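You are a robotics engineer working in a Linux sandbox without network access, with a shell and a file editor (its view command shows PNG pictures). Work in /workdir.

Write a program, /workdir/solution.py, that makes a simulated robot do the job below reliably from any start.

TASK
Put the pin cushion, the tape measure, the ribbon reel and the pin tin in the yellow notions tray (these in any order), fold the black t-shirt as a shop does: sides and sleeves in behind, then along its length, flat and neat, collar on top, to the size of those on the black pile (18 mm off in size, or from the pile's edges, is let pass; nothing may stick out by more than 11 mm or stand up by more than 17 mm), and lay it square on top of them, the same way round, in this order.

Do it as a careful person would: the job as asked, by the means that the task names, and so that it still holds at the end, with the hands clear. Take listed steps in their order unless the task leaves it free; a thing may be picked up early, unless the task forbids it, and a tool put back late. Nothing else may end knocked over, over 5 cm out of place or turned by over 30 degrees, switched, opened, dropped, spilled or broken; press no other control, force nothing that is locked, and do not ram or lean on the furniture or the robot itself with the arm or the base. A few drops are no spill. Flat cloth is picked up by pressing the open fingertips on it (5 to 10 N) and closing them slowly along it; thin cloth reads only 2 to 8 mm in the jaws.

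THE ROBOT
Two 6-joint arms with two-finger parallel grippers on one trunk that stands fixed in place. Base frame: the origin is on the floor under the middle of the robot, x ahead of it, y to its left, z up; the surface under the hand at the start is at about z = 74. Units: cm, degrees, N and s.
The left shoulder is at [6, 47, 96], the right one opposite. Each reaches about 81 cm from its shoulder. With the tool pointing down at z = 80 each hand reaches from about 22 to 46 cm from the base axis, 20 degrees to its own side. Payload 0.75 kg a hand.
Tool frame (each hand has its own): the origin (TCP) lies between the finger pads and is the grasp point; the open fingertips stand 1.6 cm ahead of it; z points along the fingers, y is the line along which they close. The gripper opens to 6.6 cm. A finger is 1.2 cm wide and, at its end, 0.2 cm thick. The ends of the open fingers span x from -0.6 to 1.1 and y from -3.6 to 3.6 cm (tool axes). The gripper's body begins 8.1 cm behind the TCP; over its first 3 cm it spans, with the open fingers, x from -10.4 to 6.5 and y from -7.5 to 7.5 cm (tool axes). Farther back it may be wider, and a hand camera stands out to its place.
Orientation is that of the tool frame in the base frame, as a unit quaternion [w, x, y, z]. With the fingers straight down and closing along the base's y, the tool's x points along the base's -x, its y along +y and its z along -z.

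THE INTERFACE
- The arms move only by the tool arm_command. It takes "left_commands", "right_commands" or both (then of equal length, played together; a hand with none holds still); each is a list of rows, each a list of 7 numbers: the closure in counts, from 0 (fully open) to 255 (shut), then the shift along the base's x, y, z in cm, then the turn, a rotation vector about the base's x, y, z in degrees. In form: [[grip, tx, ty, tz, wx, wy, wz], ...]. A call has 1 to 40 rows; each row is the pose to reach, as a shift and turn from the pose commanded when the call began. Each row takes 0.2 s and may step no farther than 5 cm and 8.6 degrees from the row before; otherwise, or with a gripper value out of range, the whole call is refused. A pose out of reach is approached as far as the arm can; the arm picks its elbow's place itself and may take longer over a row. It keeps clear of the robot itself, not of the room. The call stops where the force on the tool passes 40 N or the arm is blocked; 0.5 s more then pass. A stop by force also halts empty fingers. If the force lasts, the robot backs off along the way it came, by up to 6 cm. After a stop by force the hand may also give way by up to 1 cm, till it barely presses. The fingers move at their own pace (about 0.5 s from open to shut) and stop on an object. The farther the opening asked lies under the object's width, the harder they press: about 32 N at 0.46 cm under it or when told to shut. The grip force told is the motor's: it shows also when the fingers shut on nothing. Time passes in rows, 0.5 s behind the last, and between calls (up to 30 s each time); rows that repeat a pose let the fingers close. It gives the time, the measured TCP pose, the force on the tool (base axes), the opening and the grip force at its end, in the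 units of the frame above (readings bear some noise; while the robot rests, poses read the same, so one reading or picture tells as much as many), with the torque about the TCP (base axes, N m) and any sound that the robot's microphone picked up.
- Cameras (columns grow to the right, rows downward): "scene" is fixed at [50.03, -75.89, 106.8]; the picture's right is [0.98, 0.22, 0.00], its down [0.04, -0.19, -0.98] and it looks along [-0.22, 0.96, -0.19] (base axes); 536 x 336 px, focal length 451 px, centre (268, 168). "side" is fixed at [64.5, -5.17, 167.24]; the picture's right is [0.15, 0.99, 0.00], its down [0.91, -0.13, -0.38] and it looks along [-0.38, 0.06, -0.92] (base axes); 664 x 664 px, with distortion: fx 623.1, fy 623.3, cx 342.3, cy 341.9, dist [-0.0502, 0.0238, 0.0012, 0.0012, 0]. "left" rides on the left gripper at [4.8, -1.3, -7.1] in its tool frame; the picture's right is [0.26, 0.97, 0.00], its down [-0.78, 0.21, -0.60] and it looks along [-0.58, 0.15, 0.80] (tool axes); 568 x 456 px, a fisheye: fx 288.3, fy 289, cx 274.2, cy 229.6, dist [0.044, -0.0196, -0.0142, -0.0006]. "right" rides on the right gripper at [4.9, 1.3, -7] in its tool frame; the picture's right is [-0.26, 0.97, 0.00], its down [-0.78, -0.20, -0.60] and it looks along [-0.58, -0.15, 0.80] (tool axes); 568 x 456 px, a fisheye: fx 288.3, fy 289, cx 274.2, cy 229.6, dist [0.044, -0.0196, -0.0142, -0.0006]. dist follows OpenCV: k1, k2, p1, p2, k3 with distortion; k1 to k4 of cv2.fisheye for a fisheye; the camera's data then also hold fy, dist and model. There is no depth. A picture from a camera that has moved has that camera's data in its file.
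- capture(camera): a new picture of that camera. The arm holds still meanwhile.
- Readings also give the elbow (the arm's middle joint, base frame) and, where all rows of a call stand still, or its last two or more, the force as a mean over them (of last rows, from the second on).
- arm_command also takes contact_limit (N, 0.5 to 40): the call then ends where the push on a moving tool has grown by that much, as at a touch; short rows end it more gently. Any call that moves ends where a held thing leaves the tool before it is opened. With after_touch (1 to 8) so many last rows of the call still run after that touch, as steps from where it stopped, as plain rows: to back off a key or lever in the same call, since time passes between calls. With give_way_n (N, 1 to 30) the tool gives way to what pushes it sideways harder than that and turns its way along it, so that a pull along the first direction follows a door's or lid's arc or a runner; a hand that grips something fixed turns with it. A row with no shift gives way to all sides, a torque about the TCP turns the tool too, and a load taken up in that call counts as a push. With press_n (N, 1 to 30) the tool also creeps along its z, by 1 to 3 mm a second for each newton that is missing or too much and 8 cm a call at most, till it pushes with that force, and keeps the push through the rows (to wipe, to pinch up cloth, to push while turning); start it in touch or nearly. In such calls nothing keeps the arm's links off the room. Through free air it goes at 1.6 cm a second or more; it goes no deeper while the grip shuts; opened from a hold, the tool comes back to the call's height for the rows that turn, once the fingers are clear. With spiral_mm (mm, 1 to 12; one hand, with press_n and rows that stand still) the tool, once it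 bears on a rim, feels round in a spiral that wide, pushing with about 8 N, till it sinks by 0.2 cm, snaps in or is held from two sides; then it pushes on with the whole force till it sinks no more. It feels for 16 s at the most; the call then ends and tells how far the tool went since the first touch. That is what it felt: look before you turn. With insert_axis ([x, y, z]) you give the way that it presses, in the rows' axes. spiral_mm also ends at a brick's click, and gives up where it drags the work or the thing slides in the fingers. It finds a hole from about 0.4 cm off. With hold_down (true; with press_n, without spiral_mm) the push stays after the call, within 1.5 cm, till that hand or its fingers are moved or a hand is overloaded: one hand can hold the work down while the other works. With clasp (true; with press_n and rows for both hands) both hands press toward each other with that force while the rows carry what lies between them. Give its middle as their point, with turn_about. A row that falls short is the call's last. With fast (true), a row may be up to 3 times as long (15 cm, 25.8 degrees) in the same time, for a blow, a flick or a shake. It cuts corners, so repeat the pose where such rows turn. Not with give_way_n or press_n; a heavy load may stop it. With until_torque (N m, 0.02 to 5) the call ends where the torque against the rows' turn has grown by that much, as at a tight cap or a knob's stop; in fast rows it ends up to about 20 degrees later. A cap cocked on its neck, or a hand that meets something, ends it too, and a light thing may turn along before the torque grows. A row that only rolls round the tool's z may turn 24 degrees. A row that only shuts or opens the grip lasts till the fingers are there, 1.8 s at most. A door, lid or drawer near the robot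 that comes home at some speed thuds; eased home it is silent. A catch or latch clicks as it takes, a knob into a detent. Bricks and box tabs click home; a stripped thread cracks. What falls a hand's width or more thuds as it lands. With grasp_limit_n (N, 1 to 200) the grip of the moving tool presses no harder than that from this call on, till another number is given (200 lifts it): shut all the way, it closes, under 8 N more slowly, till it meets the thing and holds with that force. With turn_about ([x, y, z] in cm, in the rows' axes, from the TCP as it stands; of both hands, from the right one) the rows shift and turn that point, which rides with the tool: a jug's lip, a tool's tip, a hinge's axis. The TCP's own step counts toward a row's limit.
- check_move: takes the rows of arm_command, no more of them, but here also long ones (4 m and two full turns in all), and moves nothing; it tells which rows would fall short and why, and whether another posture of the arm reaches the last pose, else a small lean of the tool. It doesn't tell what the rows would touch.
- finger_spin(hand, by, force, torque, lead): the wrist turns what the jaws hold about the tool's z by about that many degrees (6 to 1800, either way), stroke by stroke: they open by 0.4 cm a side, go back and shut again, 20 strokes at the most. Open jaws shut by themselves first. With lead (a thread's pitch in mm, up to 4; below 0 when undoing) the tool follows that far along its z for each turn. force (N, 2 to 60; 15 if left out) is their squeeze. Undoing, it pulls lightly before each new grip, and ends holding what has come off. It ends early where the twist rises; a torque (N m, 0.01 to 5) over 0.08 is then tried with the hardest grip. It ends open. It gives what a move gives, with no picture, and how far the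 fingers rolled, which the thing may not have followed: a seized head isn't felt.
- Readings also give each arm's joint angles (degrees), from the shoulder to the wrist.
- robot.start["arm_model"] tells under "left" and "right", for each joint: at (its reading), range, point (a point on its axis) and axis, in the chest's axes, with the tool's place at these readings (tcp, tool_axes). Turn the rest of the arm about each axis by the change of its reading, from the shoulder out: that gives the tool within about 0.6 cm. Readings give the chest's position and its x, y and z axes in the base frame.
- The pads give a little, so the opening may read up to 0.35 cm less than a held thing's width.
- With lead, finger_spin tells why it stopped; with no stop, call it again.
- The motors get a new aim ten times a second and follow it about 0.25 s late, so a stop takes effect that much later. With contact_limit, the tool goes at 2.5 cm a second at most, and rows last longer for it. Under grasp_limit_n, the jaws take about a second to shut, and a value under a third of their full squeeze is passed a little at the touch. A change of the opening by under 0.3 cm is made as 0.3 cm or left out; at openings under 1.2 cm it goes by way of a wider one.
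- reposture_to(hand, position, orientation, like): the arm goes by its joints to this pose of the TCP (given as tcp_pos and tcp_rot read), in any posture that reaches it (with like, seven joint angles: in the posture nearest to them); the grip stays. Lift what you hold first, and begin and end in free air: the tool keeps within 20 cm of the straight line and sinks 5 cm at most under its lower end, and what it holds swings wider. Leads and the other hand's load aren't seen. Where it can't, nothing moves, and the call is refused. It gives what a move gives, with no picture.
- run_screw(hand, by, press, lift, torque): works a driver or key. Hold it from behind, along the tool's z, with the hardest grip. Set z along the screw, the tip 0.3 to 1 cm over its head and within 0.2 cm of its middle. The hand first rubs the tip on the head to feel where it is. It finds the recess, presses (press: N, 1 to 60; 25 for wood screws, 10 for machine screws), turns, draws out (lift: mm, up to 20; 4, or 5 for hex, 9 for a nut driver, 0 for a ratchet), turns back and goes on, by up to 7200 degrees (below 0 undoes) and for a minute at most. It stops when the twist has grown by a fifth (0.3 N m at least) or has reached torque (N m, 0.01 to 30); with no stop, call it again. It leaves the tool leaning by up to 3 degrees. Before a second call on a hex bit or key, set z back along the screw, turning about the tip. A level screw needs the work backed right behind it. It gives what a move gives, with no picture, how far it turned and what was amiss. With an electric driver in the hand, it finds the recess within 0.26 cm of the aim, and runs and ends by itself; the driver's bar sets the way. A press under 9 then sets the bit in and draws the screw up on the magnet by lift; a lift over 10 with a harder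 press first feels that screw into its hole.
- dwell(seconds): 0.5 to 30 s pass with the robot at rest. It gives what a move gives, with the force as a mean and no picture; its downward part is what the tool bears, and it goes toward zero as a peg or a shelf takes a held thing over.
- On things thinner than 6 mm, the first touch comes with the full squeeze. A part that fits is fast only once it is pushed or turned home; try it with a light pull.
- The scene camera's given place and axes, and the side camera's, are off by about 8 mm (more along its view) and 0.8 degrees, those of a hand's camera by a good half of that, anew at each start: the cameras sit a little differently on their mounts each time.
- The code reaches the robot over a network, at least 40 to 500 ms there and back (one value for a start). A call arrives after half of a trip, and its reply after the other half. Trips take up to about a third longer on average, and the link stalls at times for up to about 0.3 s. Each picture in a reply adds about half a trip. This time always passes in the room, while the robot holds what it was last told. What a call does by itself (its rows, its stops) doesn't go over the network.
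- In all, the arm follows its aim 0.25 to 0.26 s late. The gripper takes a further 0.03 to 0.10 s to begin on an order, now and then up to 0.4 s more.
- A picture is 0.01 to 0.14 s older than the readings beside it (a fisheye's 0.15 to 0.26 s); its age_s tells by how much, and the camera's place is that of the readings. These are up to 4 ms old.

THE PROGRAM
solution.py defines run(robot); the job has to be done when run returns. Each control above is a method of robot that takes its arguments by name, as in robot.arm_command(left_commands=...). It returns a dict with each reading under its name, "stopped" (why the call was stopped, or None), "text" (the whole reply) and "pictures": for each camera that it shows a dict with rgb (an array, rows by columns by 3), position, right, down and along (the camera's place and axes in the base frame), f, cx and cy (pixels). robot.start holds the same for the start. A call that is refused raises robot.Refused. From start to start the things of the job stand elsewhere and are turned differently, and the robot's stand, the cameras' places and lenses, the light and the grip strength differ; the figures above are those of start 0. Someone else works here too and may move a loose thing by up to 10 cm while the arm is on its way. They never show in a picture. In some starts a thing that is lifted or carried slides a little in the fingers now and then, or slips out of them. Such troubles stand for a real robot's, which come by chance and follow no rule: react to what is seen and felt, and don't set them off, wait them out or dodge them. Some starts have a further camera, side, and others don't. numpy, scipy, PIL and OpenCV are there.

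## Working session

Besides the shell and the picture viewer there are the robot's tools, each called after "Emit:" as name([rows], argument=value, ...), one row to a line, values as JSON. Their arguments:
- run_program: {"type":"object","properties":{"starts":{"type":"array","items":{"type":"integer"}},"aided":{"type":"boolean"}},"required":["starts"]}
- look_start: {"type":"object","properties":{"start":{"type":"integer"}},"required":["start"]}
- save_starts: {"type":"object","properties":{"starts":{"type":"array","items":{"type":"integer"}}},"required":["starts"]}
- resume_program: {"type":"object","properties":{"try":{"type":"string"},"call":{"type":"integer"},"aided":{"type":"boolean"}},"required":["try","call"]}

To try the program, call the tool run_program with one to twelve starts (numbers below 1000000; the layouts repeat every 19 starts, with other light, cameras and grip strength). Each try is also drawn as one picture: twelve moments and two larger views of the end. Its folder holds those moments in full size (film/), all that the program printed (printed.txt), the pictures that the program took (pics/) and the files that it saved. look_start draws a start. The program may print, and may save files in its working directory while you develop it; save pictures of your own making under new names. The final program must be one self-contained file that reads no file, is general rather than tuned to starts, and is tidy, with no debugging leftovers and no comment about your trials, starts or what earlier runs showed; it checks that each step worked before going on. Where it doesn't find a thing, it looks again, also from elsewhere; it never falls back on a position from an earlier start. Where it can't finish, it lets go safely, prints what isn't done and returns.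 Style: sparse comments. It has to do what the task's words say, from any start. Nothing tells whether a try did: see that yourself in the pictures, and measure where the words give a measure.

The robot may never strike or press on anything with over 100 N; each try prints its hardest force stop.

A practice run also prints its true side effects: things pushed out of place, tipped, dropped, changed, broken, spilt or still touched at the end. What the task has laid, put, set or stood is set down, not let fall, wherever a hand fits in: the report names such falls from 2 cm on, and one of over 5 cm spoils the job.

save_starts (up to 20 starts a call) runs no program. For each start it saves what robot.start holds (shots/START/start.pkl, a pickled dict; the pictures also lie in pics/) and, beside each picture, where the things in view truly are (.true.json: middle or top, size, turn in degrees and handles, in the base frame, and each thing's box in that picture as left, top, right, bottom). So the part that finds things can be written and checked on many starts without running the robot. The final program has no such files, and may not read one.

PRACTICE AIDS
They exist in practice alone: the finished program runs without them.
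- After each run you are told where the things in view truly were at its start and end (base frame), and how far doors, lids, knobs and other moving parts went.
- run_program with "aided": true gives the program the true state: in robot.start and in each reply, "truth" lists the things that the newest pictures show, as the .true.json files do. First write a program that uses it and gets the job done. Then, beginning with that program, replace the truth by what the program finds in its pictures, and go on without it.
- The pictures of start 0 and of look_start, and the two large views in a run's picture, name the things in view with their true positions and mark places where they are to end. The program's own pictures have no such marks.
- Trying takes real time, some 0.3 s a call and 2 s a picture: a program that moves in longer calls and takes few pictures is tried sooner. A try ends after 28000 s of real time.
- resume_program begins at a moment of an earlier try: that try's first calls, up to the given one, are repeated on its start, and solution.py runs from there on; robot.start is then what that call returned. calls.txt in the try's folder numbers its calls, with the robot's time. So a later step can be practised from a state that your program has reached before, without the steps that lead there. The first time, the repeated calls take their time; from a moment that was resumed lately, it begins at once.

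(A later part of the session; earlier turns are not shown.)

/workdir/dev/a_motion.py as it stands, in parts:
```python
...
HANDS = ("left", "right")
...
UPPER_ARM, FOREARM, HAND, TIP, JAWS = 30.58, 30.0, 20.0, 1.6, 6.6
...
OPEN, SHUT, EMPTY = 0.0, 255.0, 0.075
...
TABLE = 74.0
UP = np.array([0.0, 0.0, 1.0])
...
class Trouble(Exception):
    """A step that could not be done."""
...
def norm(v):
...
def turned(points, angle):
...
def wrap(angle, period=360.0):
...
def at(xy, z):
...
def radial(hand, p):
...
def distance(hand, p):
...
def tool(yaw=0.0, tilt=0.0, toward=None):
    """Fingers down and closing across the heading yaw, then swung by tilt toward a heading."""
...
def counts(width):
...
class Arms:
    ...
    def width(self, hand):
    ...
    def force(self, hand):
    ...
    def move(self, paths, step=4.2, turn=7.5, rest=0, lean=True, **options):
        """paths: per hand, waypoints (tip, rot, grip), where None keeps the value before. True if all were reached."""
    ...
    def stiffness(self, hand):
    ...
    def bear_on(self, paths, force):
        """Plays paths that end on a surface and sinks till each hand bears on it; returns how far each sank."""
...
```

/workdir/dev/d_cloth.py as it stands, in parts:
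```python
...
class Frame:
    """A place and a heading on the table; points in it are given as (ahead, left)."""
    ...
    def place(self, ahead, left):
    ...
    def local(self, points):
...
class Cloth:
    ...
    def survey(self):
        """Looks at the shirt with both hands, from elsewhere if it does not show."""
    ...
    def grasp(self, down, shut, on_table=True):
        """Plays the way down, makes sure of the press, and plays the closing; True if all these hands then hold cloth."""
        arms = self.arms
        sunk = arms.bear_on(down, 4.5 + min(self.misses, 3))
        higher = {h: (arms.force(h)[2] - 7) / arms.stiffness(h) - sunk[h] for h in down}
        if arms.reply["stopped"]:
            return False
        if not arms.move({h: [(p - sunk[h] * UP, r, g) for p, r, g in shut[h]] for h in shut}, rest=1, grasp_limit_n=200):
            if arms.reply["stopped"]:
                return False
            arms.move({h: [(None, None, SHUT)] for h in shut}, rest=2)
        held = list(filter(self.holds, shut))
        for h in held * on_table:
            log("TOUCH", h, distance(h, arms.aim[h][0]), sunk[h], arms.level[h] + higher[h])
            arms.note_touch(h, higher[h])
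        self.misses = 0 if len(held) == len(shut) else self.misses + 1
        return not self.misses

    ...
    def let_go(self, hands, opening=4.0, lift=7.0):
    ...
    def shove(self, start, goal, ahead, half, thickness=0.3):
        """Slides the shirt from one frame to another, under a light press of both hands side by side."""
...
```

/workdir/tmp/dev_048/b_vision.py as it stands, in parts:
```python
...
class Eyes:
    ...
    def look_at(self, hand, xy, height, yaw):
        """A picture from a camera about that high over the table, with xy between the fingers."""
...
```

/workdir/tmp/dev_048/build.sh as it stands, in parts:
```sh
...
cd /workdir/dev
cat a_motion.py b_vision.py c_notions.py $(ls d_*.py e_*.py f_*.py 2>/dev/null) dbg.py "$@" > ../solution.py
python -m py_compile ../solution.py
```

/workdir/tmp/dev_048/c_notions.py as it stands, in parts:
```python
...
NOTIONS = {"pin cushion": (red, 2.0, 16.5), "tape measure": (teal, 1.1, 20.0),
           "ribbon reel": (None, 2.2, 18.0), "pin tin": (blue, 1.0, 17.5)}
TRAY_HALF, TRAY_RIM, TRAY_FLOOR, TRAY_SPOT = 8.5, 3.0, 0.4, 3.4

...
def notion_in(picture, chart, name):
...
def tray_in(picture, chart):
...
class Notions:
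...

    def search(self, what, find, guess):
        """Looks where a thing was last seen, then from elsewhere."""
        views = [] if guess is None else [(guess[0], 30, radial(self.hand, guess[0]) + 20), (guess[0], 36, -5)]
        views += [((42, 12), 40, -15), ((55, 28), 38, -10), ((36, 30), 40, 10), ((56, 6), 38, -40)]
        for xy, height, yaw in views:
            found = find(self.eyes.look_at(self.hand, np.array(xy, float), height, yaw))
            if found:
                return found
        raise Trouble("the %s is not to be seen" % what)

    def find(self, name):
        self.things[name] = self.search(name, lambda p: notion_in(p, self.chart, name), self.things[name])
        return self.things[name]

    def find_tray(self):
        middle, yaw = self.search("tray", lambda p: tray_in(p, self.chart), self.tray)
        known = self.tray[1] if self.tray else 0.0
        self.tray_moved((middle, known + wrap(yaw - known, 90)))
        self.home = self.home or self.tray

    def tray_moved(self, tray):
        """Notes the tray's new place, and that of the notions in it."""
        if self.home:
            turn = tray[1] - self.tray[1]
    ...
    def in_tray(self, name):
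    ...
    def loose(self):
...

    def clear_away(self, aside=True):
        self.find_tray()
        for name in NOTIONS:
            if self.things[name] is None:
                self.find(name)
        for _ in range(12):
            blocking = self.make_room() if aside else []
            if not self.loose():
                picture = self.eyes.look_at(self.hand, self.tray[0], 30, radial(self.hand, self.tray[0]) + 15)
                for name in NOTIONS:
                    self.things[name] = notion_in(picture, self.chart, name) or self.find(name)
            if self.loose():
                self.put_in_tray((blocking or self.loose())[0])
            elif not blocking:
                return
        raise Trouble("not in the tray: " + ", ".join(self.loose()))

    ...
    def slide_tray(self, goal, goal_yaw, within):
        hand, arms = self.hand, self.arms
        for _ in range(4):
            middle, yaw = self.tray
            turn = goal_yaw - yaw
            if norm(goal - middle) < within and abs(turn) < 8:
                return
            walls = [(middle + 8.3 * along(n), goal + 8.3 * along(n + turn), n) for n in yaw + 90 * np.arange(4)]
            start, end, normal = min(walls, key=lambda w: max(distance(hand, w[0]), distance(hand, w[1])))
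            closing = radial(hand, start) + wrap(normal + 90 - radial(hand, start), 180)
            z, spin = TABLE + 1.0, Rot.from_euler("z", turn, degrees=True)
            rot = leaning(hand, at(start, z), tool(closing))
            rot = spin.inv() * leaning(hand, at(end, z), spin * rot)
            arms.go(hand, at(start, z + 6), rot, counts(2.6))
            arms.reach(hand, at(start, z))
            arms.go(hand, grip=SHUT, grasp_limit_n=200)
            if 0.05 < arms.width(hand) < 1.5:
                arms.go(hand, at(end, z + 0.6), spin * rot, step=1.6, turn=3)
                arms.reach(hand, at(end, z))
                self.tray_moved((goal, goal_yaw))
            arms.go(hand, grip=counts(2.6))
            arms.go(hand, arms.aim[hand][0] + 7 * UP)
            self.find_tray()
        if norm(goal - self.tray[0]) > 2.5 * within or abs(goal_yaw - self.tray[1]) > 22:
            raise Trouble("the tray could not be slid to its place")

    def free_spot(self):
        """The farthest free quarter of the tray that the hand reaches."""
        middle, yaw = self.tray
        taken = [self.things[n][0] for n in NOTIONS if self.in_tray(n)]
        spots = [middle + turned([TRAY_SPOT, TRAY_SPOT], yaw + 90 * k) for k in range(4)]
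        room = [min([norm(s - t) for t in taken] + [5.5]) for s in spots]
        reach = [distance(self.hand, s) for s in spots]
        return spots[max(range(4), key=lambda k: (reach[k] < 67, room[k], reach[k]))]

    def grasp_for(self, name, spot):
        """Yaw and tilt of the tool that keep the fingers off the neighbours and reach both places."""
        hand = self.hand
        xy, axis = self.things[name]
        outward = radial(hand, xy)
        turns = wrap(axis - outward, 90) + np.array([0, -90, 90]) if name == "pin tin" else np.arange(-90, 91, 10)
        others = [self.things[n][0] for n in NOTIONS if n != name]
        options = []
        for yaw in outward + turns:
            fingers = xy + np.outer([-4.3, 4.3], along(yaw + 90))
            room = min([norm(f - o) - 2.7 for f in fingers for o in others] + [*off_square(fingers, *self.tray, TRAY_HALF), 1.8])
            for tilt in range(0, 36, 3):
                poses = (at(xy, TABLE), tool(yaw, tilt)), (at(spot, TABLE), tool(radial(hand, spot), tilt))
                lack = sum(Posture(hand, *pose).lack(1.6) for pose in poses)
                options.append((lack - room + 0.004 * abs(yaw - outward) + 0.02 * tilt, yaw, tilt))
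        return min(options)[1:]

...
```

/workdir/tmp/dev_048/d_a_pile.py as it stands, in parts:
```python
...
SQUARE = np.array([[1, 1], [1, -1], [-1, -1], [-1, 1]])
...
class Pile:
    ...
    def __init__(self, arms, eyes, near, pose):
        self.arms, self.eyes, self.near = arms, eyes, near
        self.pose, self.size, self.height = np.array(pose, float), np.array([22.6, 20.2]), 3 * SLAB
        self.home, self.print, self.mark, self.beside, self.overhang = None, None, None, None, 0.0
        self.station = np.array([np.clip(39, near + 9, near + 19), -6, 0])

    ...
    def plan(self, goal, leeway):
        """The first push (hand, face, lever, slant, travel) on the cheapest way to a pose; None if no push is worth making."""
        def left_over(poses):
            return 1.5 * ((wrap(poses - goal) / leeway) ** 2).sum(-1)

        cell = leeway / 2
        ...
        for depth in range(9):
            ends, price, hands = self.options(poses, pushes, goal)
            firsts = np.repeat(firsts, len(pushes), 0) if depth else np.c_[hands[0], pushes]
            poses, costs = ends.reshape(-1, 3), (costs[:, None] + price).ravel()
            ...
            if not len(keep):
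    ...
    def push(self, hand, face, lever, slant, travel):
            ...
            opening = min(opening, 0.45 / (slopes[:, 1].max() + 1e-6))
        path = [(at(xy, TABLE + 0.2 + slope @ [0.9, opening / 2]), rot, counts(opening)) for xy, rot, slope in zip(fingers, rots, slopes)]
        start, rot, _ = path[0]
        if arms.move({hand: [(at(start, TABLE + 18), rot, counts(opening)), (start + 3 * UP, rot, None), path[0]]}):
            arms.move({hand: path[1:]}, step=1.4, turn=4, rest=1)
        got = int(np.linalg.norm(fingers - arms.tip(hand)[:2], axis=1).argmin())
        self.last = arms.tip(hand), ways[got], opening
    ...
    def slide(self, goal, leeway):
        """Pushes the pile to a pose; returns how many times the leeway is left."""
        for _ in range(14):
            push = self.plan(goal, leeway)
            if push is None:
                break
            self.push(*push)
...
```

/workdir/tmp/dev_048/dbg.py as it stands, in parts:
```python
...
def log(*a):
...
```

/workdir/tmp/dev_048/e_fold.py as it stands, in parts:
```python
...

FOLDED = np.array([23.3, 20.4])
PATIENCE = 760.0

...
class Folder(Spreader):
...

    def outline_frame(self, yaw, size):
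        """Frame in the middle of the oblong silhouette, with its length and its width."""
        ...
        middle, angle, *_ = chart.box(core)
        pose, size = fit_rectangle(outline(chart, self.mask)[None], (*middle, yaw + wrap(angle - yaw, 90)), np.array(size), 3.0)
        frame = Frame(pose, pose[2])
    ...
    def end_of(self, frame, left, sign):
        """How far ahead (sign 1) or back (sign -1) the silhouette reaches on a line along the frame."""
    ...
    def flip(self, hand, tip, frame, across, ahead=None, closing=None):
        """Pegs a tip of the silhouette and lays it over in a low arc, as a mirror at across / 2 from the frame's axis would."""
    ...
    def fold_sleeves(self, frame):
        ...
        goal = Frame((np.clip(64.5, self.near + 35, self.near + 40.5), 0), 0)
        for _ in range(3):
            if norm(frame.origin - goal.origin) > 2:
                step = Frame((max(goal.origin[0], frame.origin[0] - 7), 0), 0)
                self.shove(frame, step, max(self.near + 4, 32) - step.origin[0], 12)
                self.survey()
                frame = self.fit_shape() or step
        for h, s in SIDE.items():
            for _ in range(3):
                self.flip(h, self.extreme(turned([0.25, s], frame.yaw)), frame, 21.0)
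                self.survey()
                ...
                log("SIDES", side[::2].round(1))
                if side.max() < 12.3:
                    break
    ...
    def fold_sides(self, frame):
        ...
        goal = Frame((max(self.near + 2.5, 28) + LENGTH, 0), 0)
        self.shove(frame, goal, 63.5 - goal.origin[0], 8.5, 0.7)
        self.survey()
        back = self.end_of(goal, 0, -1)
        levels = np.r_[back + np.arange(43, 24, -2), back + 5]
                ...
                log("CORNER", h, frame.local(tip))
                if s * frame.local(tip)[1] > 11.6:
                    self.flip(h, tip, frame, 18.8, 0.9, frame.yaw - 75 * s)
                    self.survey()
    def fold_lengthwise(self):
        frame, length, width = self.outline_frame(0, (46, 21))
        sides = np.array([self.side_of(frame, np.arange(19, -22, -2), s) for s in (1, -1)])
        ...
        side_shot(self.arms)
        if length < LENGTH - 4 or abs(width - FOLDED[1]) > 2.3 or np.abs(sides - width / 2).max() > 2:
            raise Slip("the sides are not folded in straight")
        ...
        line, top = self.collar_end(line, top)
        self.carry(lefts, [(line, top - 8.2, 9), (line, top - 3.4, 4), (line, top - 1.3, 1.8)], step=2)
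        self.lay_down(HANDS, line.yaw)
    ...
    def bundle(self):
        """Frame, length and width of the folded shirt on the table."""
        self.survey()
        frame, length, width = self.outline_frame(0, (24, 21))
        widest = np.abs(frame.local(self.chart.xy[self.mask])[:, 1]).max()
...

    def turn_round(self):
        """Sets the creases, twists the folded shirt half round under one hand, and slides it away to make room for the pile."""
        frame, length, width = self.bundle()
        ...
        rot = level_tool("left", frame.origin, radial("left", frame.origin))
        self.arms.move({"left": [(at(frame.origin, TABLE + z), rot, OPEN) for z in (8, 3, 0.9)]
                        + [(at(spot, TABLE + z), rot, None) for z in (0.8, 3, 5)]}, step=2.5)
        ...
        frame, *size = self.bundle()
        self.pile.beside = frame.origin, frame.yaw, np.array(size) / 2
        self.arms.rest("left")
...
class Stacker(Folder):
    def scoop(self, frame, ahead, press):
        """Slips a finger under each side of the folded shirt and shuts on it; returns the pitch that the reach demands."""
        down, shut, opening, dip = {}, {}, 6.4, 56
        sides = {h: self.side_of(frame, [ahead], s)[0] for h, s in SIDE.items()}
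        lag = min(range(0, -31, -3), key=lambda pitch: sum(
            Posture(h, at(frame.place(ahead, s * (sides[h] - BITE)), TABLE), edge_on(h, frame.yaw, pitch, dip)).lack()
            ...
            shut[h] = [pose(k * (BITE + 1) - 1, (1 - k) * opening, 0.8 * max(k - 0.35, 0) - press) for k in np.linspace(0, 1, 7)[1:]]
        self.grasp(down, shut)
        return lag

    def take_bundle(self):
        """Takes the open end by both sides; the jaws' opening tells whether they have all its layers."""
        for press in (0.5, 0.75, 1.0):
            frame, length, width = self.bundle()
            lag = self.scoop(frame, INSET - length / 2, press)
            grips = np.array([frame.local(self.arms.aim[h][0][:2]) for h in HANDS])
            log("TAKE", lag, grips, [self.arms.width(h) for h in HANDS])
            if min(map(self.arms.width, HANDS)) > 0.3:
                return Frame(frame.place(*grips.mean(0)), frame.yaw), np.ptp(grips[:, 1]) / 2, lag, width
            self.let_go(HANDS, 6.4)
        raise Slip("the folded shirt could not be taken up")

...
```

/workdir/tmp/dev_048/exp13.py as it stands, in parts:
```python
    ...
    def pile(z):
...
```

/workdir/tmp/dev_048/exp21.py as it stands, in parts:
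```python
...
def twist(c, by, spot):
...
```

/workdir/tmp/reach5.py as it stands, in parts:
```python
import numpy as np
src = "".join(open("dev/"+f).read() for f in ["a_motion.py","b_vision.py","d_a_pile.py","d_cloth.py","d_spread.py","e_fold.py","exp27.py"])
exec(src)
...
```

View /workdir/tmp/a.png

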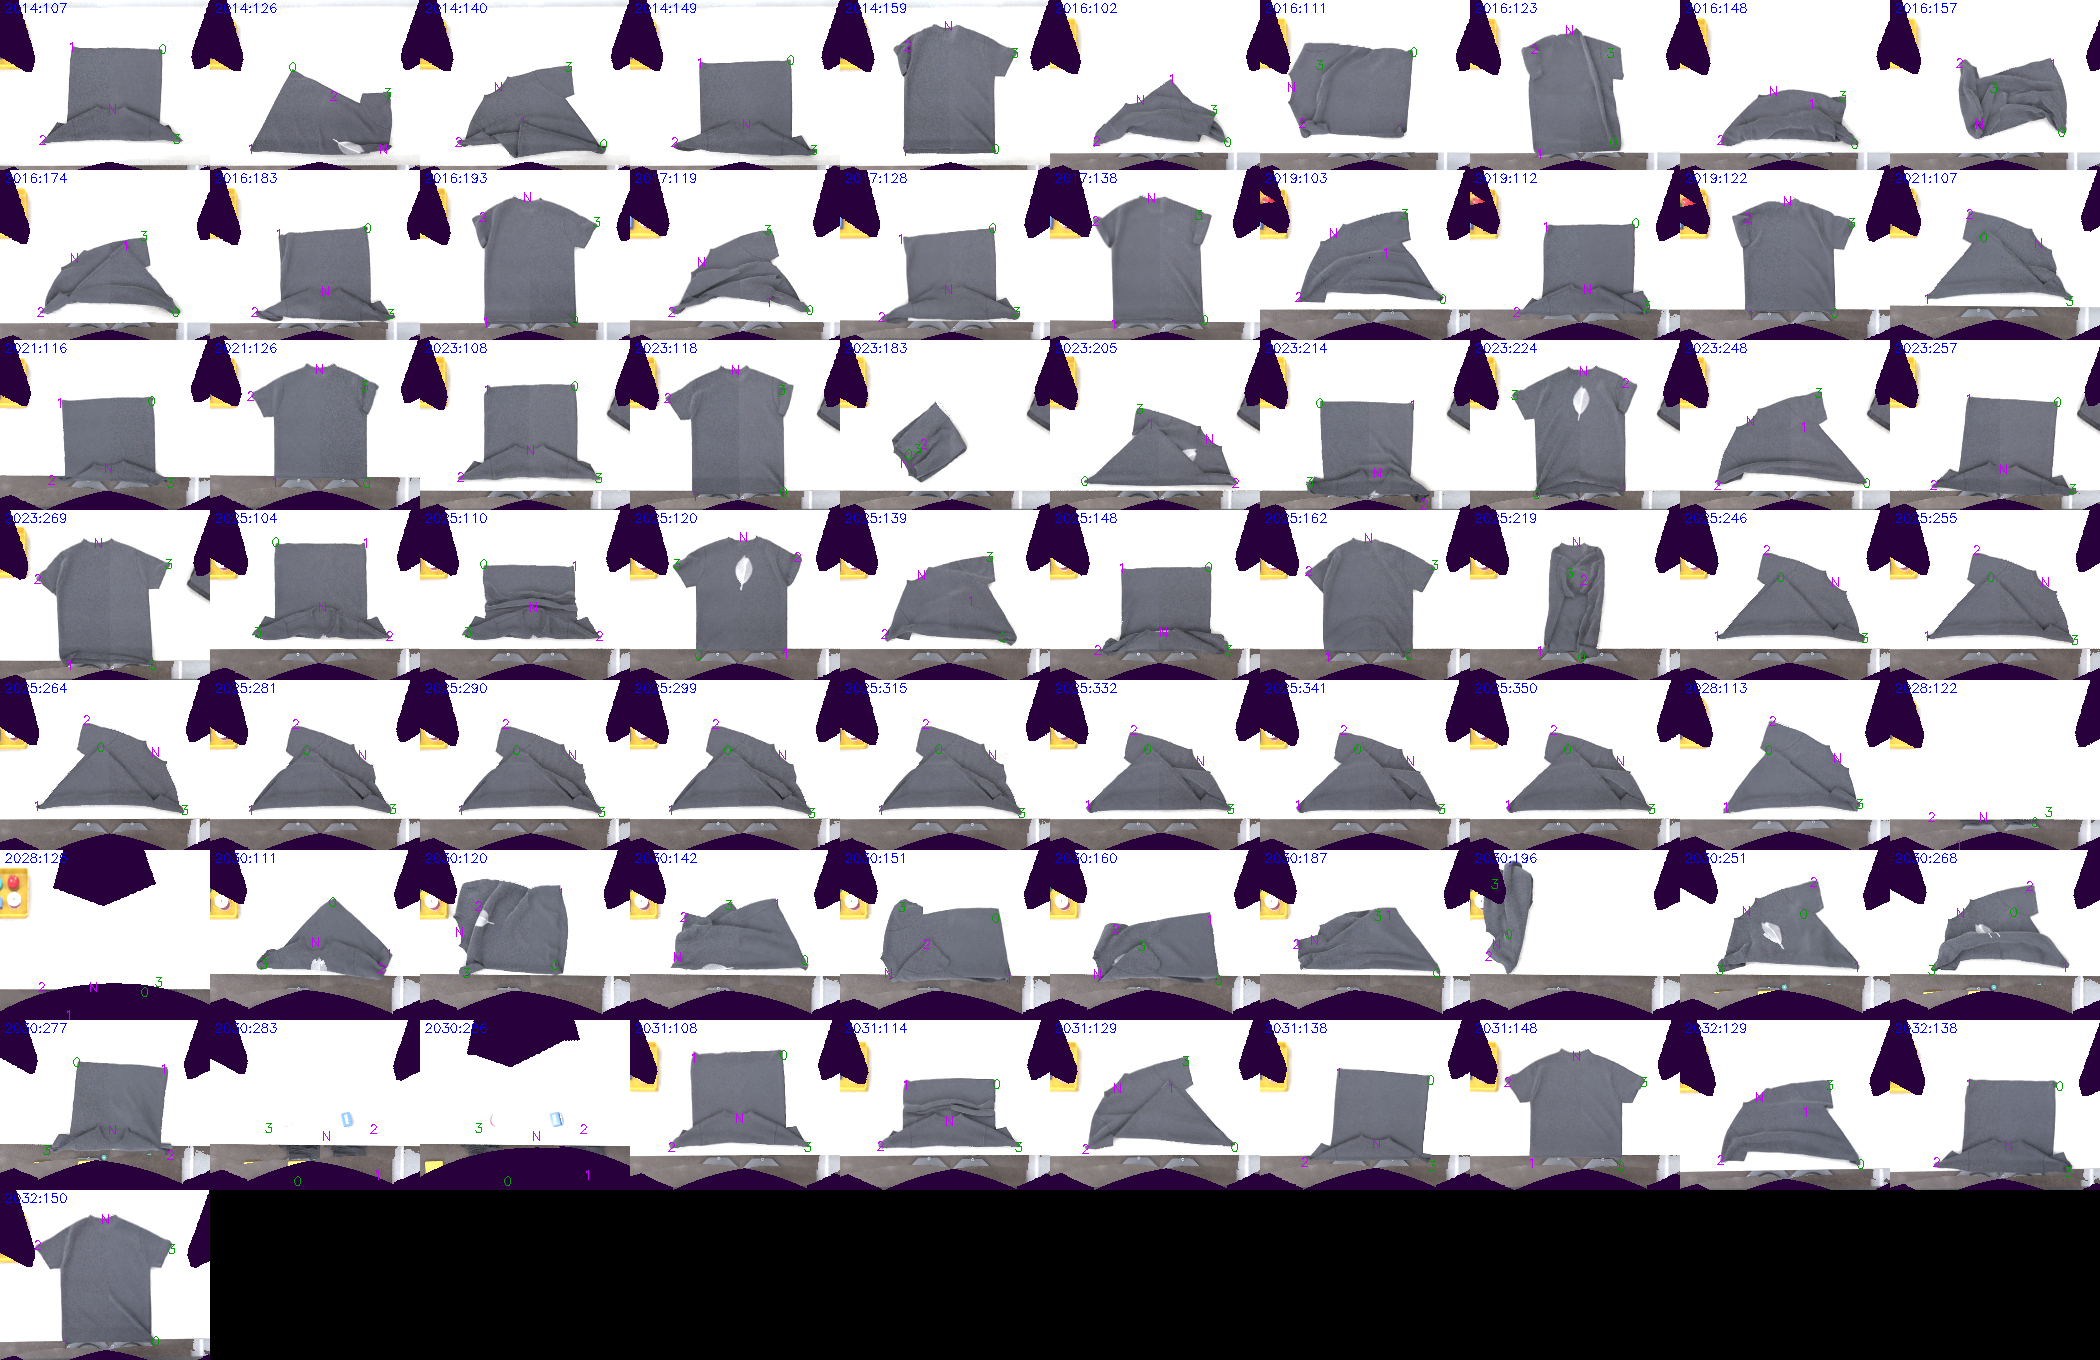

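```bash
cd /workdir; cat > tmp/sub.py <<'E'
def sub(f, a, b, n=1):
    s=open('/workdir/dev/'+f).read()
    assert s.count(a)>=1, (f,a)
    assert n is None or s.count(a)==n, (f,a,s.count(a))
    open('/workdir/dev/'+f,'w').write(s.replace(a,b))
E
python - <<'E'
exec(open('tmp/sub.py').read())
# ---- folding
sub('e_fold.py','''FOLDED = np.array([23.3, 20.4])
PATIENCE = 760.0''','''FOLDED, STRIP = np.array([23.3, 20.6]), 19.8
PATIENCE = 760.0''')
sub('e_fold.py','''    def outline_frame(self, yaw, size):''','''    def outline_frame(self, size):''')
sub('e_fold.py','''(*middle, yaw + wrap(angle - yaw, 90))''','''(*middle, angle)''')
sub('e_fold.py','''self.outline_frame(0, (46, 21))''','''self.outline_frame((46, STRIP))''')
sub('e_fold.py','''self.outline_frame(0, (24, 21))''','''self.outline_frame((24, FOLDED[1]))''')
sub('e_fold.py','''frame, 21.0)''','''frame, STRIP + 0.1)''')
sub('e_fold.py','''if side.max() < 12.3:''','''if side.max() < STRIP / 2 + 1.7:''')
sub('e_fold.py','''        self.shove(frame, goal, 63.5 - goal.origin[0], 8.5, 0.7)
        self.survey()
''','''        for _ in range(3):
            self.shove(frame, goal, 63.5 - goal.origin[0], 8, 0.7)
            self.survey()
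            frame = Frame(goal.place(self.end_of(goal, 0, 1) + 1.3, 0), 0)
            log("AHEAD", frame.origin - goal.origin)
            if frame.origin[0] > goal.origin[0] - 4:
                break
''')
sub('e_fold.py','''if s * frame.local(tip)[1] > 11.6:
                    self.flip(h, tip, frame, 18.8,''','''if s * frame.local(tip)[1] > STRIP / 2 + 1.5:
                    self.flip(h, tip, frame, STRIP - 1.1,''')
sub('e_fold.py','''abs(width - FOLDED[1]) > 2.3 or''','''abs(width - STRIP) > 2 or''')
sub('e_fold.py','''[(line, top - 8.2, 9), (line, top - 3.4, 4), (line, top - 1.3, 1.8)]''','''[(line, top - 7.2, 9), (line, top - 2.4, 4), (line, top - 0.3, 1.8)]''')
sub('e_fold.py','''    def turn_round(self):
''','''    def twist(self, spot, by):
        """Turns the folded shirt under the left hand's open fingertips."""
        yaw = radial("left", spot) - by / 2
        self.arms.bear_on({"left": [(at(spot, TABLE + z), tool(yaw), OPEN) for z in (6, 2.5, 0.8)]}, 4.5)
        self.arms.move({"left": [(None, tool(yaw + a), None) for a in np.linspace(0, by, 5)[1:]]
                        + [(at(spot, TABLE + z), None, None) for z in (3, 8)]}, step=2.5, turn=6)

    def turn_round(self):
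''')
s=open('dev/e_fold.py').read()
a=s.index('''        self.arms.move({"left": [(at(frame.origin, TABLE + z), rot, OPEN) for z in (8, 3, 0.9)]''')
b=s.index('''        self.pile.beside = frame.origin''')
s=s[:a]+'''        sunk = self.arms.bear_on({"left": [(at(frame.origin, TABLE + z), rot, OPEN) for z in (8, 3, 0.9)]}, 3.3)["left"]
        self.arms.move({"left": [(at(spot, TABLE + z), rot, None) for z in (0.8 - sunk, 3, 5)]}, step=2.5)
        turn = 180 - frame.yaw
        for _ in range(3):
            if abs(turn) > 20:
                self.twist(spot, 1.05 * turn)
                frame = self.bundle()[0]
                spot, turn = frame.origin, wrap(-frame.yaw - 45, 180) + 45
        goal = Frame((self.pile.station[0] + 28, 0), 0)
        for _ in range(3):
            if frame.origin[0] < goal.origin[0] - 4 or abs(frame.yaw) > 10:
                self.shove(frame, goal, 62 - goal.origin[0], 7.7, 0.9)
                frame, *size = self.bundle()
'''+s[b:]
open('dev/e_fold.py','w').write(s)
sub('e_fold.py','''        self.grasp(down, shut)
        return lag''','''        self.grasp(down, shut, False)
        return lag''')
sub('e_fold.py','''for press in (0.5, 0.75, 1.0):''','''for press in (0.4, 0.2, 0.7, 0.4):''')
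sub('e_fold.py','''if min(map(self.arms.width, HANDS)) > 0.3:''','''if not self.misses and min(map(self.arms.width, HANDS)) > 0.42:''')
E
grep -h TAKE runs/04*/log.txt | cut -c8-120
```

```text
TAKE 24.47 15.73 [2.13, 1.89]
TAKE -9 {'left': 10.78, 'right': 9.94} [[-7.82, 8.48], [-7.76, -6.11]] [0.21, 0.41]
TAKE -9 [[-7.67, 7.21], [-7.67, -6.31]] [0.44, 0.76]
TAKE -9 [[-7.67, 7.19], [-7.67, -6.33]] [0.44, 0.64]
TAKE -9 [[-7.67, 7.19], [-7.67, -6.33]] [0.46, 0.76]
TAKE -9 [[-7.67, 7.21], [-7.67, -6.31]] [0.44, 0.71]
TAKE -6 [[-7.52, 6.92], [-7.52, -5.98]] [0.61, 0.7]
TAKE -15 [[-7.76, 8.04], [-8.23, -7.43]] [0.59, 0.44]
TAKE -12 [[-8.3, 6.58], [-8.3, -6.67]] [0.83, 0.48]
TAKE -6 [[-8.39, 6.96], [-8.39, -6.85]] [0.62, 0.62]
TAKE -9 [[-8.09, 6.46], [-8.09, -7.06]] [0.73, 0.46]
TAKE -12 [[-8.03, 6.29], [-8.03, -6.33]] [0.79, 0.65]
TAKE -12 [[-8.6, 8.59], [-8.64, -8.26]] [0.32, 0.4]
TAKE -12 [[-8.41, 6.27], [-8.41, -6.03]] [0.66, 0.73]
```

```bash
cd /workdir; grep -h -B2 "out of reach" runs/0[2-4]*/log.txt | cut -c1-330 | tail -12
```

```text
--
[1550] #172 t=367.3 r 40 to [30.0, -41.7, 91.0] tilt 15 err [0.9, 38.5, 8.0] F [-1, -1, -2] w 0.28   NOTOK
[1550] #172 t=367.3 l 40 to [33.0, 5.0, 104.0] tilt 0 err [-4.3, 3.5, -4.6] F [-1, 0, -1] w 6.54   NOTOK
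[1550] TEXT ['left hand out of reach, approached as far as the arm can: row 5 (row 5: joint 6 at its end (1 is at the shoulder); short by 0.8 cm and 7.0 degrees)']
--
[1567] #173 t=369.4 r 40 to [30.0, -41.7, 91.0] tilt 15 err [1.1, 39.2, 17.2] F [1, 0, 0] w 0.28   NOTOK
[1567] #173 t=369.4 l 40 to [33.0, 5.0, 104.0] tilt 0 err [-4.3, 3.8, 4.0] F [0, 0, -1] w 6.54   NOTOK
[1567] TEXT ['left hand out of reach, approached as far as the arm can: row 5 (row 5: joint 6 at its end (1 is at the shoulder); short by 0.4 cm and 2.0 degrees)']
--
[1581] #174 t=371.1 l 24 to [33.0, 14.0, 112.0] tilt 0 err [-4.3, -5.2, -4.0] F [1, 0, -1] w 6.54   NOTOK
[1581] #174 t=371.1 r 24 to [33.0, -14.0, 112.0] tilt 0 err [-1.7, 11.0, -4.1] F [4, 6, 3] w 0.38   NOTOK
[1581] TEXT ['left hand out of reach, approached as far as the arm can: row 1 (row 1: joint 6 at its end (1 is at the shoulder); short by 0.6 cm and 7.0 degrees)']
```

```bash
cd /workdir; python - <<'E'
exec(open('tmp/sub.py').read())
s=open('dev/d_cloth.py').read()
a=s.index('''        if arms.reply["stopped"]:
            return False
        if not arms.move''')
b=s.index('''        held = list(filter''')
s=s[:a]+'''        shut = {h: [(p - sunk[h] * UP, r, g) for p, r, g in shut[h]] for h in shut}
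        if arms.reply["stopped"] or not arms.move(shut, rest=1, grasp_limit_n=200):
            if arms.reply["stopped"]:
                self.let_go(shut, JAWS)
                return False
            arms.move({h: [(None, None, SHUT)] for h in shut}, rest=2)
'''+s[b:]
open('dev/d_cloth.py','w').write(s)
sub('e_fold.py','''shuts on it; returns the pitch that the reach demands."""''','''shuts on it; returns the pitch that the reach demands.

        The jaws' opening tells whether they have all its layers; if not, they let go and None is returned.
        """''')
sub('e_fold.py','''        self.grasp(down, shut, False)
        return lag''','''        if self.grasp(down, shut, False) and min(map(self.arms.width, HANDS)) > 0.42:
            return lag
        log("TAKE missed", [self.arms.width(h) for h in HANDS])
        self.let_go(HANDS, opening)''')
sub('e_fold.py','''        """Takes the open end by both sides; the jaws' opening tells whether they have all its layers."""''','''        """Takes the folded shirt by both sides of its open end."""''')
sub('e_fold.py','''            grips = np.array([frame.local(self.arms.aim[h][0][:2]) for h in HANDS])
            log("TAKE", lag, grips, [self.arms.width(h) for h in HANDS])
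            if not self.misses and min(map(self.arms.width, HANDS)) > 0.42:
                return Frame(frame.place(*grips.mean(0)), frame.yaw), np.ptp(grips[:, 1]) / 2, lag, width
            self.let_go(HANDS, 6.4)
''','''            if lag is not None:
                grips = np.array([frame.local(self.arms.aim[h][0][:2]) for h in HANDS])
                log("TAKE", lag, grips, [self.arms.width(h) for h in HANDS])
                return Frame(frame.place(*grips.mean(0)), frame.yaw), np.ptp(grips[:, 1]) / 2, lag, width
''')

# ---- pile
sub('d_a_pile.py','''        self.station = ''','''        self.clearance, self.barred = 0.0, []
        self.station = ''')
sub('d_a_pile.py','''            firsts = np.repeat(firsts''','''            for face, lever in self.barred * (depth == 0):
                price += 50 * (pushes[:, 0] == face) * (abs(pushes[:, 1] - lever) < 3)
            firsts = np.repeat(firsts''')
sub('d_a_pile.py','''        path = [(at(xy, TABLE + 0.2 + slope @ [0.9, opening / 2]), rot, counts(opening)) for xy, rot, slope in zip(fingers, rots, slopes)]
        start, rot, _ = path[0]
        if arms.move({hand: [(at(start, TABLE + 18), rot, counts(opening)), (start + 3 * UP, rot, None), path[0]]}):
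            arms.move({hand: path[1:]}, step=1.4, turn=4, rest=1)
''','''        low = [TABLE + 0.4 + np.clip(0.015 * (50 - distance(hand, xy)), 0, 0.25) + self.clearance for xy in fingers]
        path = [(at(xy, z + slope @ [0.9, opening / 2]), rot, counts(opening)) for xy, z, rot, slope in zip(fingers, low, rots, slopes)]
        start, rot, _ = path[0]
        free = arms.move({hand: [(at(start, TABLE + 18), rot, counts(opening)), (start + 3 * UP, rot, None), path[0]]})
        rise = 0.3 + arms.force(hand)[2] / arms.stiffness(hand) if arms.force(hand)[2] > 4.5 else 0
        free = free and rise < 1.3 and arms.move({hand: [(p + rise * UP, r, g) for p, r, g in path[not rise:]]}, step=1.4, turn=4, rest=1)
        self.clearance = min(0.7 * self.clearance + 0.3 * (rise > 0 or not free), 0.6)
        self.barred = [] if free else self.barred + [(face, lever)]
''')
sub('d_a_pile.py','''        for _ in range(14):
            push = self.plan(goal, leeway)
            if push is None:
''','''        self.barred = []
        for _ in range(14):
            push = self.plan(goal, leeway)
            if push is None or len(self.barred) > 3:
''')

# ---- notions
sub('c_notions.py','''key=lambda w: max(distance(hand, w[0]), distance(hand, w[1])))''','''key=lambda w: max(distance(hand, p) + 3 * max(p[1] - 43, 0) for p in w[:2]))''')
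sub('c_notions.py','''    def search(self, what, find, guess):
        """Looks where a thing was last seen, then from elsewhere."""''','''    def search(self, find, guess):
        """Looks where a thing was last seen, then from elsewhere."""''')
sub('c_notions.py','''                return found
        raise Trouble("the %s is not to be seen" % what)

    def find(self, name):
        self.things[name] = self.search(name, lambda p: notion_in(p, self.chart, name), self.things[name])
        return self.things[name]

    def find_tray(self):
        middle, yaw = self.search("tray", lambda p: tray_in(p, self.chart), self.tray)
        known = self.tray[1] if self.tray else 0.0
''','''                return found

    def find(self, name):
        """A notion that was set down in the tray and shows nowhere else counts as lying there still."""
        found = self.search(lambda p: notion_in(p, self.chart, name), self.things[name])
        if not found and not self.in_tray(name):
            raise Trouble("the %s is not to be seen" % name)
        self.things[name] = found or self.things[name]
        return self.things[name]

    def find_tray(self):
        found = self.search(lambda p: tray_in(p, self.chart), self.tray)
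        if not found:
            raise Trouble("the tray is not to be seen")
        (middle, yaw), known = found, self.tray[1] if self.tray else 0.0
''')
sub('c_notions.py','''            if not self.loose():
                picture = self.eyes.look_at(self.hand, self.tray[0], 30, radial(self.hand, self.tray[0]) + 15)
                for name in NOTIONS:
                    self.things[name] = notion_in(picture, self.chart, name) or self.find(name)
''','''            if len(self.loose()) < len(NOTIONS):
                self.look_into_tray()
''')
sub('c_notions.py','''    def clear_away(self''','''    def look_into_tray(self):
        picture = self.eyes.look_at(self.hand, self.tray[0], 30, radial(self.hand, self.tray[0]) + 15)
        tray = tray_in(picture, self.chart)
        if tray:
            self.tray_moved((tray[0], self.tray[1] + wrap(tray[1] - self.tray[1], 90)))
        for name in [n for n in NOTIONS if self.in_tray(n)]:
            self.things[name] = notion_in(picture, self.chart, name) or self.find(name)

    def clear_away(self''')
s=open('dev/c_notions.py').read()
a=s.index('''    def free_spot(self):''')
b=s.index('''    def grasp_for(''')
s=s[:a]+'''    def free_spots(self):
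        """Places in the tray, the best first: within reach, with room, off the walls and far ahead."""
        middle, yaw = self.tray
        yaw = radial(self.hand, middle) + wrap(yaw - radial(self.hand, middle), 90)
        taken = [self.things[n][0] for n in NOTIONS if self.in_tray(n)]
        spots = middle + turned(np.vstack([SQUARE * size for size in TRAY_SPOTS]), yaw)
        room = [min([norm(s - t) for t in taken] + [5.5]) for s in spots]
        reach = [distance(self.hand, s) for s in spots]
        return spots[sorted(range(len(spots)), key=lambda k: (reach[k] > 67, -room[k], k // 4, -reach[k]))]

'''+s[b:]
open('dev/c_notions.py','w').write(s)
sub('c_notions.py','''TRAY_HALF, TRAY_RIM, TRAY_FLOOR, TRAY_SPOT = 8.5, 3.0, 0.4, 3.4''','''TRAY_HALF, TRAY_RIM, TRAY_FLOOR, TRAY_SPOTS = 8.5, 3.0, 0.4, ((3.4, 3.4), (5.0, 3.9))''')
E
grep -n "grasp_limit_n': 22" -A4 runs/048_start2014/log.txt runs/048_start2027/log.txt runs/048_start2031/log.txt | cut -c1-200 | head -80
```

```text
runs/048_start2014/log.txt:51:[ 102] #41 t=58.7 l 1 to [35.9, 24.4, 74.7] tilt 11 err [0.0, -0.1, -0.1] F [-1, 0, 3] w 4.45 {'grasp_limit_n': 22}  
runs/048_start2014/log.txt-52-[ 107] #42 t=62.0 l 13 to [67.8, 36.8, 78.8] tilt 11 err [-0.1, -0.0, -0.1] F [-6, 1, 1] w 4.45   
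runs/048_start2014/log.txt-53-[ 108] #43 t=63.0 l 2 to [67.8, 36.8, 74.9] tilt 11 err [0.0, -0.1, 0.2] F [0, 1, 3] w 4.45   
runs/048_start2014/log.txt-54-[ 110] #44 t=63.9 l 1 to [67.8, 36.8, 74.9] tilt 11 err [-0.1, -0.0, -0.2] F [4, 0, 4] w 5.65   
runs/048_start2014/log.txt-55-[ 112] #45 t=65.2 l 3 to [67.8, 36.8, 83.0] tilt 11 err [0.1, -0.1, -0.2] F [2, 0, -2] w 5.65   
--
runs/048_start2014/log.txt:60:[ 121] #50 t=72.7 l 1 to [40.5, 1.4, 74.7] tilt 11 err [0.1, -0.3, -0.0] F [1, -1, 4] w 4.8 {'grasp_limit_n': 22}  
runs/048_start2014/log.txt-61-[ 127] #51 t=77.2 l 19 to [67.8, 43.6, 78.8] tilt 11 err [0.1, 0.2, 0.1] F [-6, 0, 1] w 4.8   
runs/048_start2014/log.txt-62-[ 129] #52 t=78.2 l 2 to [67.8, 43.6, 74.9] tilt 11 err [0.0, 0.2, 0.1] F [-2, 0, 2] w 4.8   
runs/048_start2014/log.txt-63-[ 131] #53 t=79.3 l 1 to [67.8, 43.6, 74.9] tilt 11 err [0.1, 0.2, 0.1] F [2, 0, 1] w 6.0   
runs/048_start2014/log.txt-64-[ 133] #54 t=80.5 l 3 to [67.8, 43.6, 83.0] tilt 11 err [0.0, 0.1, -0.0] F [1, 0, -1] w 6.0   
--
runs/048_start2014/log.txt:69:[ 143] #59 t=88.3 l 1 to [34.8, 12.7, 74.6] tilt 0 err [-0.2, 0.1, -0.2] F [0, 0, 1] w 4.67 {'grasp_limit_n': 22}  
runs/048_start2014/log.txt-70-[ 148] #60 t=91.9 l 14 to [60.8, 36.8, 78.5] tilt 0 err [-0.1, 0.0, -0.1] F [-4, 0, 0] w 4.67   
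runs/048_start2014/log.txt-71-[ 150] #61 t=93.0 l 2 to [60.8, 36.8, 74.6] tilt 0 err [-0.0, 0.0, 0.1] F [-1, 1, 4] w 4.67   
runs/048_start2014/log.txt-72-[ 152] #62 t=94.0 l 1 to [60.8, 36.8, 74.6] tilt 0 err [0.2, -0.0, 0.0] F [1, -1, 1] w 5.89   
runs/048_start2014/log.txt-73-[ 153] #63 t=95.3 l 3 to [60.8, 36.8, 83.0] tilt 0 err [-0.0, 0.0, -0.2] F [1, -1, -2] w 5.89   
--
runs/048_start2014/log.txt:78:[ 163] #68 t=102.8 l 1 to [33.4, 4.4, 74.6] tilt 0 err [-0.1, -0.2, -0.2] F [0, 1, 5] w 4.91 {'grasp_limit_n': 22}  
runs/048_start2014/log.txt-79-[ 169] #69 t=107.0 l 18 to [60.8, 43.6, 78.6] tilt 0 err [-0.0, -0.2, 0.0] F [-5, 0, 0] w 4.91   
runs/048_start2014/log.txt-80-[ 171] #70 t=108.1 l 2 to [60.8, 43.6, 74.6] tilt 0 err [0.1, -0.2, 0.1] F [1, 0, 1] w 4.91   
runs/048_start2014/log.txt-81-[ 173] #71 t=109.1 l 1 to [60.8, 43.6, 74.6] tilt 0 err [0.1, -0.3, 0.1] F [0, 0, 1] w 6.11   
runs/048_start2014/log.txt-82-[ 174] #72 t=110.4 l 3 to [60.8, 43.6, 83.0] tilt 0 err [0.1, -0.2, -0.4] F [1, -2, -1] w 6.11   
--
runs/048_start2027/log.txt:51:[  98] #41 t=55.8 l 1 to [40.6, 33.6, 74.7] tilt 12 err [-0.0, 0.1, 0.0] F [0, 0, 1] w 4.44 {'grasp_limit_n': 22}  
runs/048_start2027/log.txt-52-[ 102] #42 t=58.8 l 11 to [67.9, 36.4, 78.9] tilt 12 err [-0.1, -0.0, 0.1] F [-6, 0, 0] w 4.44   
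runs/048_start2027/log.txt-53-[ 103] #43 t=59.8 l 2 to [67.9, 36.4, 75.0] tilt 12 err [-0.1, 0.0, 0.1] F [-4, 0, 3] w 4.44   
runs/048_start2027/log.txt-54-[ 105] #44 t=61.2 l 1 to [67.9, 36.4, 75.0] tilt 12 err [-0.1, 0.0, 0.1] F [0, 1, 0] w 5.66   
runs/048_start2027/log.txt-55-[ 107] #45 t=62.5 l 3 to [67.9, 36.4, 83.0] tilt 12 err [0.2, 0.1, -0.1] F [1, -1, -2] w 5.66   
--
runs/048_start2027/log.txt:60:[ 116] #50 t=69.8 l 1 to [31.2, 11.1, 74.7] tilt 11 err [0.1, -0.1, -0.0] F [0, 1, 3] w 4.74 {'grasp_limit_n': 22}  
runs/048_start2027/log.txt-61-[ 122] #51 t=74.3 l 18 to [67.9, 43.2, 78.8] tilt 11 err [0.0, 0.3, 0.1] F [-6, 0, 0] w 4.74   
runs/048_start2027/log.txt-62-[ 124] #52 t=75.3 l 2 to [67.9, 43.2, 74.9] tilt 11 err [0.0, 0.3, 0.1] F [0, 1, 1] w 4.74   
runs/048_start2027/log.txt-63-[ 125] #53 t=76.1 l 1 to [67.9, 43.2, 74.9] tilt 11 err [0.0, 0.3, 0.1] F [0, 0, 1] w 5.96   
runs/048_start2027/log.txt-64-[ 127] #54 t=77.4 l 3 to [67.9, 43.2, 83.0] tilt 11 err [0.1, 0.3, -0.1] F [3, 0, -2] w 5.96   
--
runs/048_start2027/log.txt:69:[ 136] #59 t=84.2 l 1 to [38.7, 25.3, 74.6] tilt 0 err [-0.0, 0.0, 0.1] F [0, -2, 3] w 4.66 {'grasp_limit_n': 22}  
runs/048_start2027/log.txt-70-[ 140] #60 t=86.8 l 10 to [60.9, 36.4, 78.9] tilt 0 err [0.1, 0.0, 0.2] F [-5, 2, 0] w 4.66   
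runs/048_start2027/log.txt-71-[ 142] #61 t=88.4 l 2 to [60.9, 36.4, 74.9] tilt 0 err [1.1, -0.2, 2.6] F [-3, 1, 21] w 4.81   
runs/048_start2027/log.txt-72-[ 144] #62 t=89.4 l 1 to [60.9, 36.4, 74.9] tilt 0 err [1.1, -0.5, 2.6] F [-4, 0, 23] w 5.88   
runs/048_start2027/log.txt-73-[ 146] #63 t=90.6 l 3 to [60.9, 36.4, 83.0] tilt 0 err [0.2, 0.0, 0.1] F [-1, 0, -2] w 5.88   
--
runs/048_start2027/log.txt:78:[ 155] #68 t=97.9 l 1 to [31.7, 23.5, 74.6] tilt 0 err [-0.2, 0.1, -0.1] F [-1, 0, 2] w 3.4 {'grasp_limit_n': 22}  
runs/048_start2027/log.txt-79-[ 160] #69 t=101.4 l 14 to [60.9, 43.2, 78.6] tilt 0 err [-0.1, 0.0, 0.1] F [-5, 0, 1] w 3.4   
runs/048_start2027/log.txt-80-[ 162] #70 t=102.4 l 2 to [60.9, 43.2, 74.7] tilt 0 err [0.1, 0.2, 0.5] F [0, 2, 3] w 3.4   
runs/048_start2027/log.txt-81-[ 164] #71 t=103.4 l 1 to [60.9, 43.2, 74.7] tilt 0 err [0.0, 0.1, 0.1] F [-2, 1, 0] w 4.62   
runs/048_start2027/log.txt-82-[ 165] #72 t=104.6 l 3 to [60.9, 43.2, 83.0] tilt 0 err [0.2, 0.0, 0.1] F [0, 0, -1] w 4.62   
--
runs/048_start2031/log.txt:57:[ 117] #47 t=71.5 l 1 to [50.0, 24.8, 74.7] tilt 11 err [0.2, -0.2, 0.3] F [0, -1, 3] w 4.47 {'grasp_limit_n': 22}  
runs/048_start2031/log.txt-58-[ 120] #48 t=74.1 l 9 to [66.9, 36.0, 79.1] tilt 11 err [-0.0, 0.2, 0.2] F [-6, 1, 0] w 4.47   
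runs/048_start2031/log.txt-59-[ 122] #49 t=75.3 l 2 to [66.9, 36.0, 75.2] tilt 11 err [0.2, 0.2, 0.4] F [1, 1, 1] w 4.47   
runs/048_start2031/log.txt-60-[ 124] #50 t=76.5 l 1 to [66.9, 36.0, 75.2] tilt 11 err [0.1, 0.2, 0.2] F [-4, 1, 3] w 5.67   
runs/048_start2031/log.txt-61-[ 125] #51 t=77.9 l 3 to [66.9, 36.0, 83.0] tilt 11 err [0.1, 0.2, 0.0] F [0, 0, -1] w 5.67   
--
runs/048_start2031/log.txt:66:[ 135] #56 t=85.9 l 1 to [47.7, 3.0, 74.6] tilt 8 err [0.1, -0.1, 0.2] F [1, -2, 5] w 4.83 {'grasp_limit_n': 22}  
runs/048_start2031/log.txt-67-[ 141] #57 t=90.1 l 17 to [67.1, 42.8, 79.0] tilt 8 err [0.1, 0.3, 0.3] F [-6, 1, 0] w 4.83   
runs/048_start2031/log.txt-68-[ 144] #58 t=91.3 l 2 to [67.1, 42.8, 75.1] tilt 8 err [0.3, 0.2, 0.5] F [1, 0, 0] w 4.83   
runs/048_start2031/log.txt-69-[ 145] #59 t=92.5 l 1 to [67.1, 42.8, 75.1] tilt 8 err [0.3, 0.2, 0.2] F [-2, 0, 3] w 6.05   
runs/048_start2031/log.txt-70-[ 147] #60 t=93.8 l 3 to [67.1, 42.8, 83.0] tilt 8 err [0.2, 0.1, -0.0] F [0, 0, -2] w 6.05   
--
runs/048_start2031/log.txt:75:[ 156] #65 t=101.5 l 1 to [37.8, 22.3, 74.6] tilt 0 err [0.1, 0.0, 0.1] F [0, 1, 5] w 4.66 {'grasp_limit_n': 22}  
runs/048_start2031/log.txt-76-[ 160] #66 t=104.5 l 11 to [60.0, 36.2, 78.8] tilt 0 err [0.0, 0.1, 0.1] F [-5, 0, 0] w 4.66   
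runs/048_start2031/log.txt-77-[ 162] #67 t=105.7 l 2 to [60.0, 36.2, 74.9] tilt 0 err [0.2, -0.0, 0.4] F [0, 0, 1] w 4.66   
runs/048_start2031/log.txt-78-[ 164] #68 t=106.8 l 1 to [60.0, 36.2, 74.9] tilt 0 err [0.1, 0.0, 0.2] F [-3, 1, 4] w 5.88   
runs/048_start2031/log.txt-79-[ 165] #69 t=108.2 l 3 to [60.0, 36.2, 83.0] tilt 0 err [0.1, -0.1, -0.0] F [0, 0, -2] w 5.88   
--
runs/048_start2031/log.txt:84:[ 175] #74 t=115.6 l 1 to [37.5, 15.2, 74.6] tilt 0 err [-0.1, 0.0, 0.0] F [-1, 0, 3] w 4.91 {'grasp_limit_n': 22}  
runs/048_start2031/log.txt-85-[ 181] #75 t=119.2 l 14 to [60.2, 43.0, 78.8] tilt 0 err [-0.1, 0.2, 0.2] F [-5, 0, 0] w 4.91   
runs/048_start2031/log.txt-86-[ 183] #76 t=120.4 l 2 to [60.2, 43.0, 74.8] tilt 0 err [0.2, 0.1, 0.7] F [-3, 0, 7] w 4.91   
runs/048_start2031/log.txt-87-[ 185] #77 t=121.5 l 1 to [60.2, 43.0, 74.8] tilt 0 err [0.1, 0.1, 0.3] F [-3, 0, 5] w 6.11   
runs/048_start2031/log.txt-88-[ 187] #78 t=123.1 l 3 to [60.2, 43.0, 83.0] tilt 0 err [-0.0, 0.0, 0.1] F [0, 0, -2] w 6.11   
```

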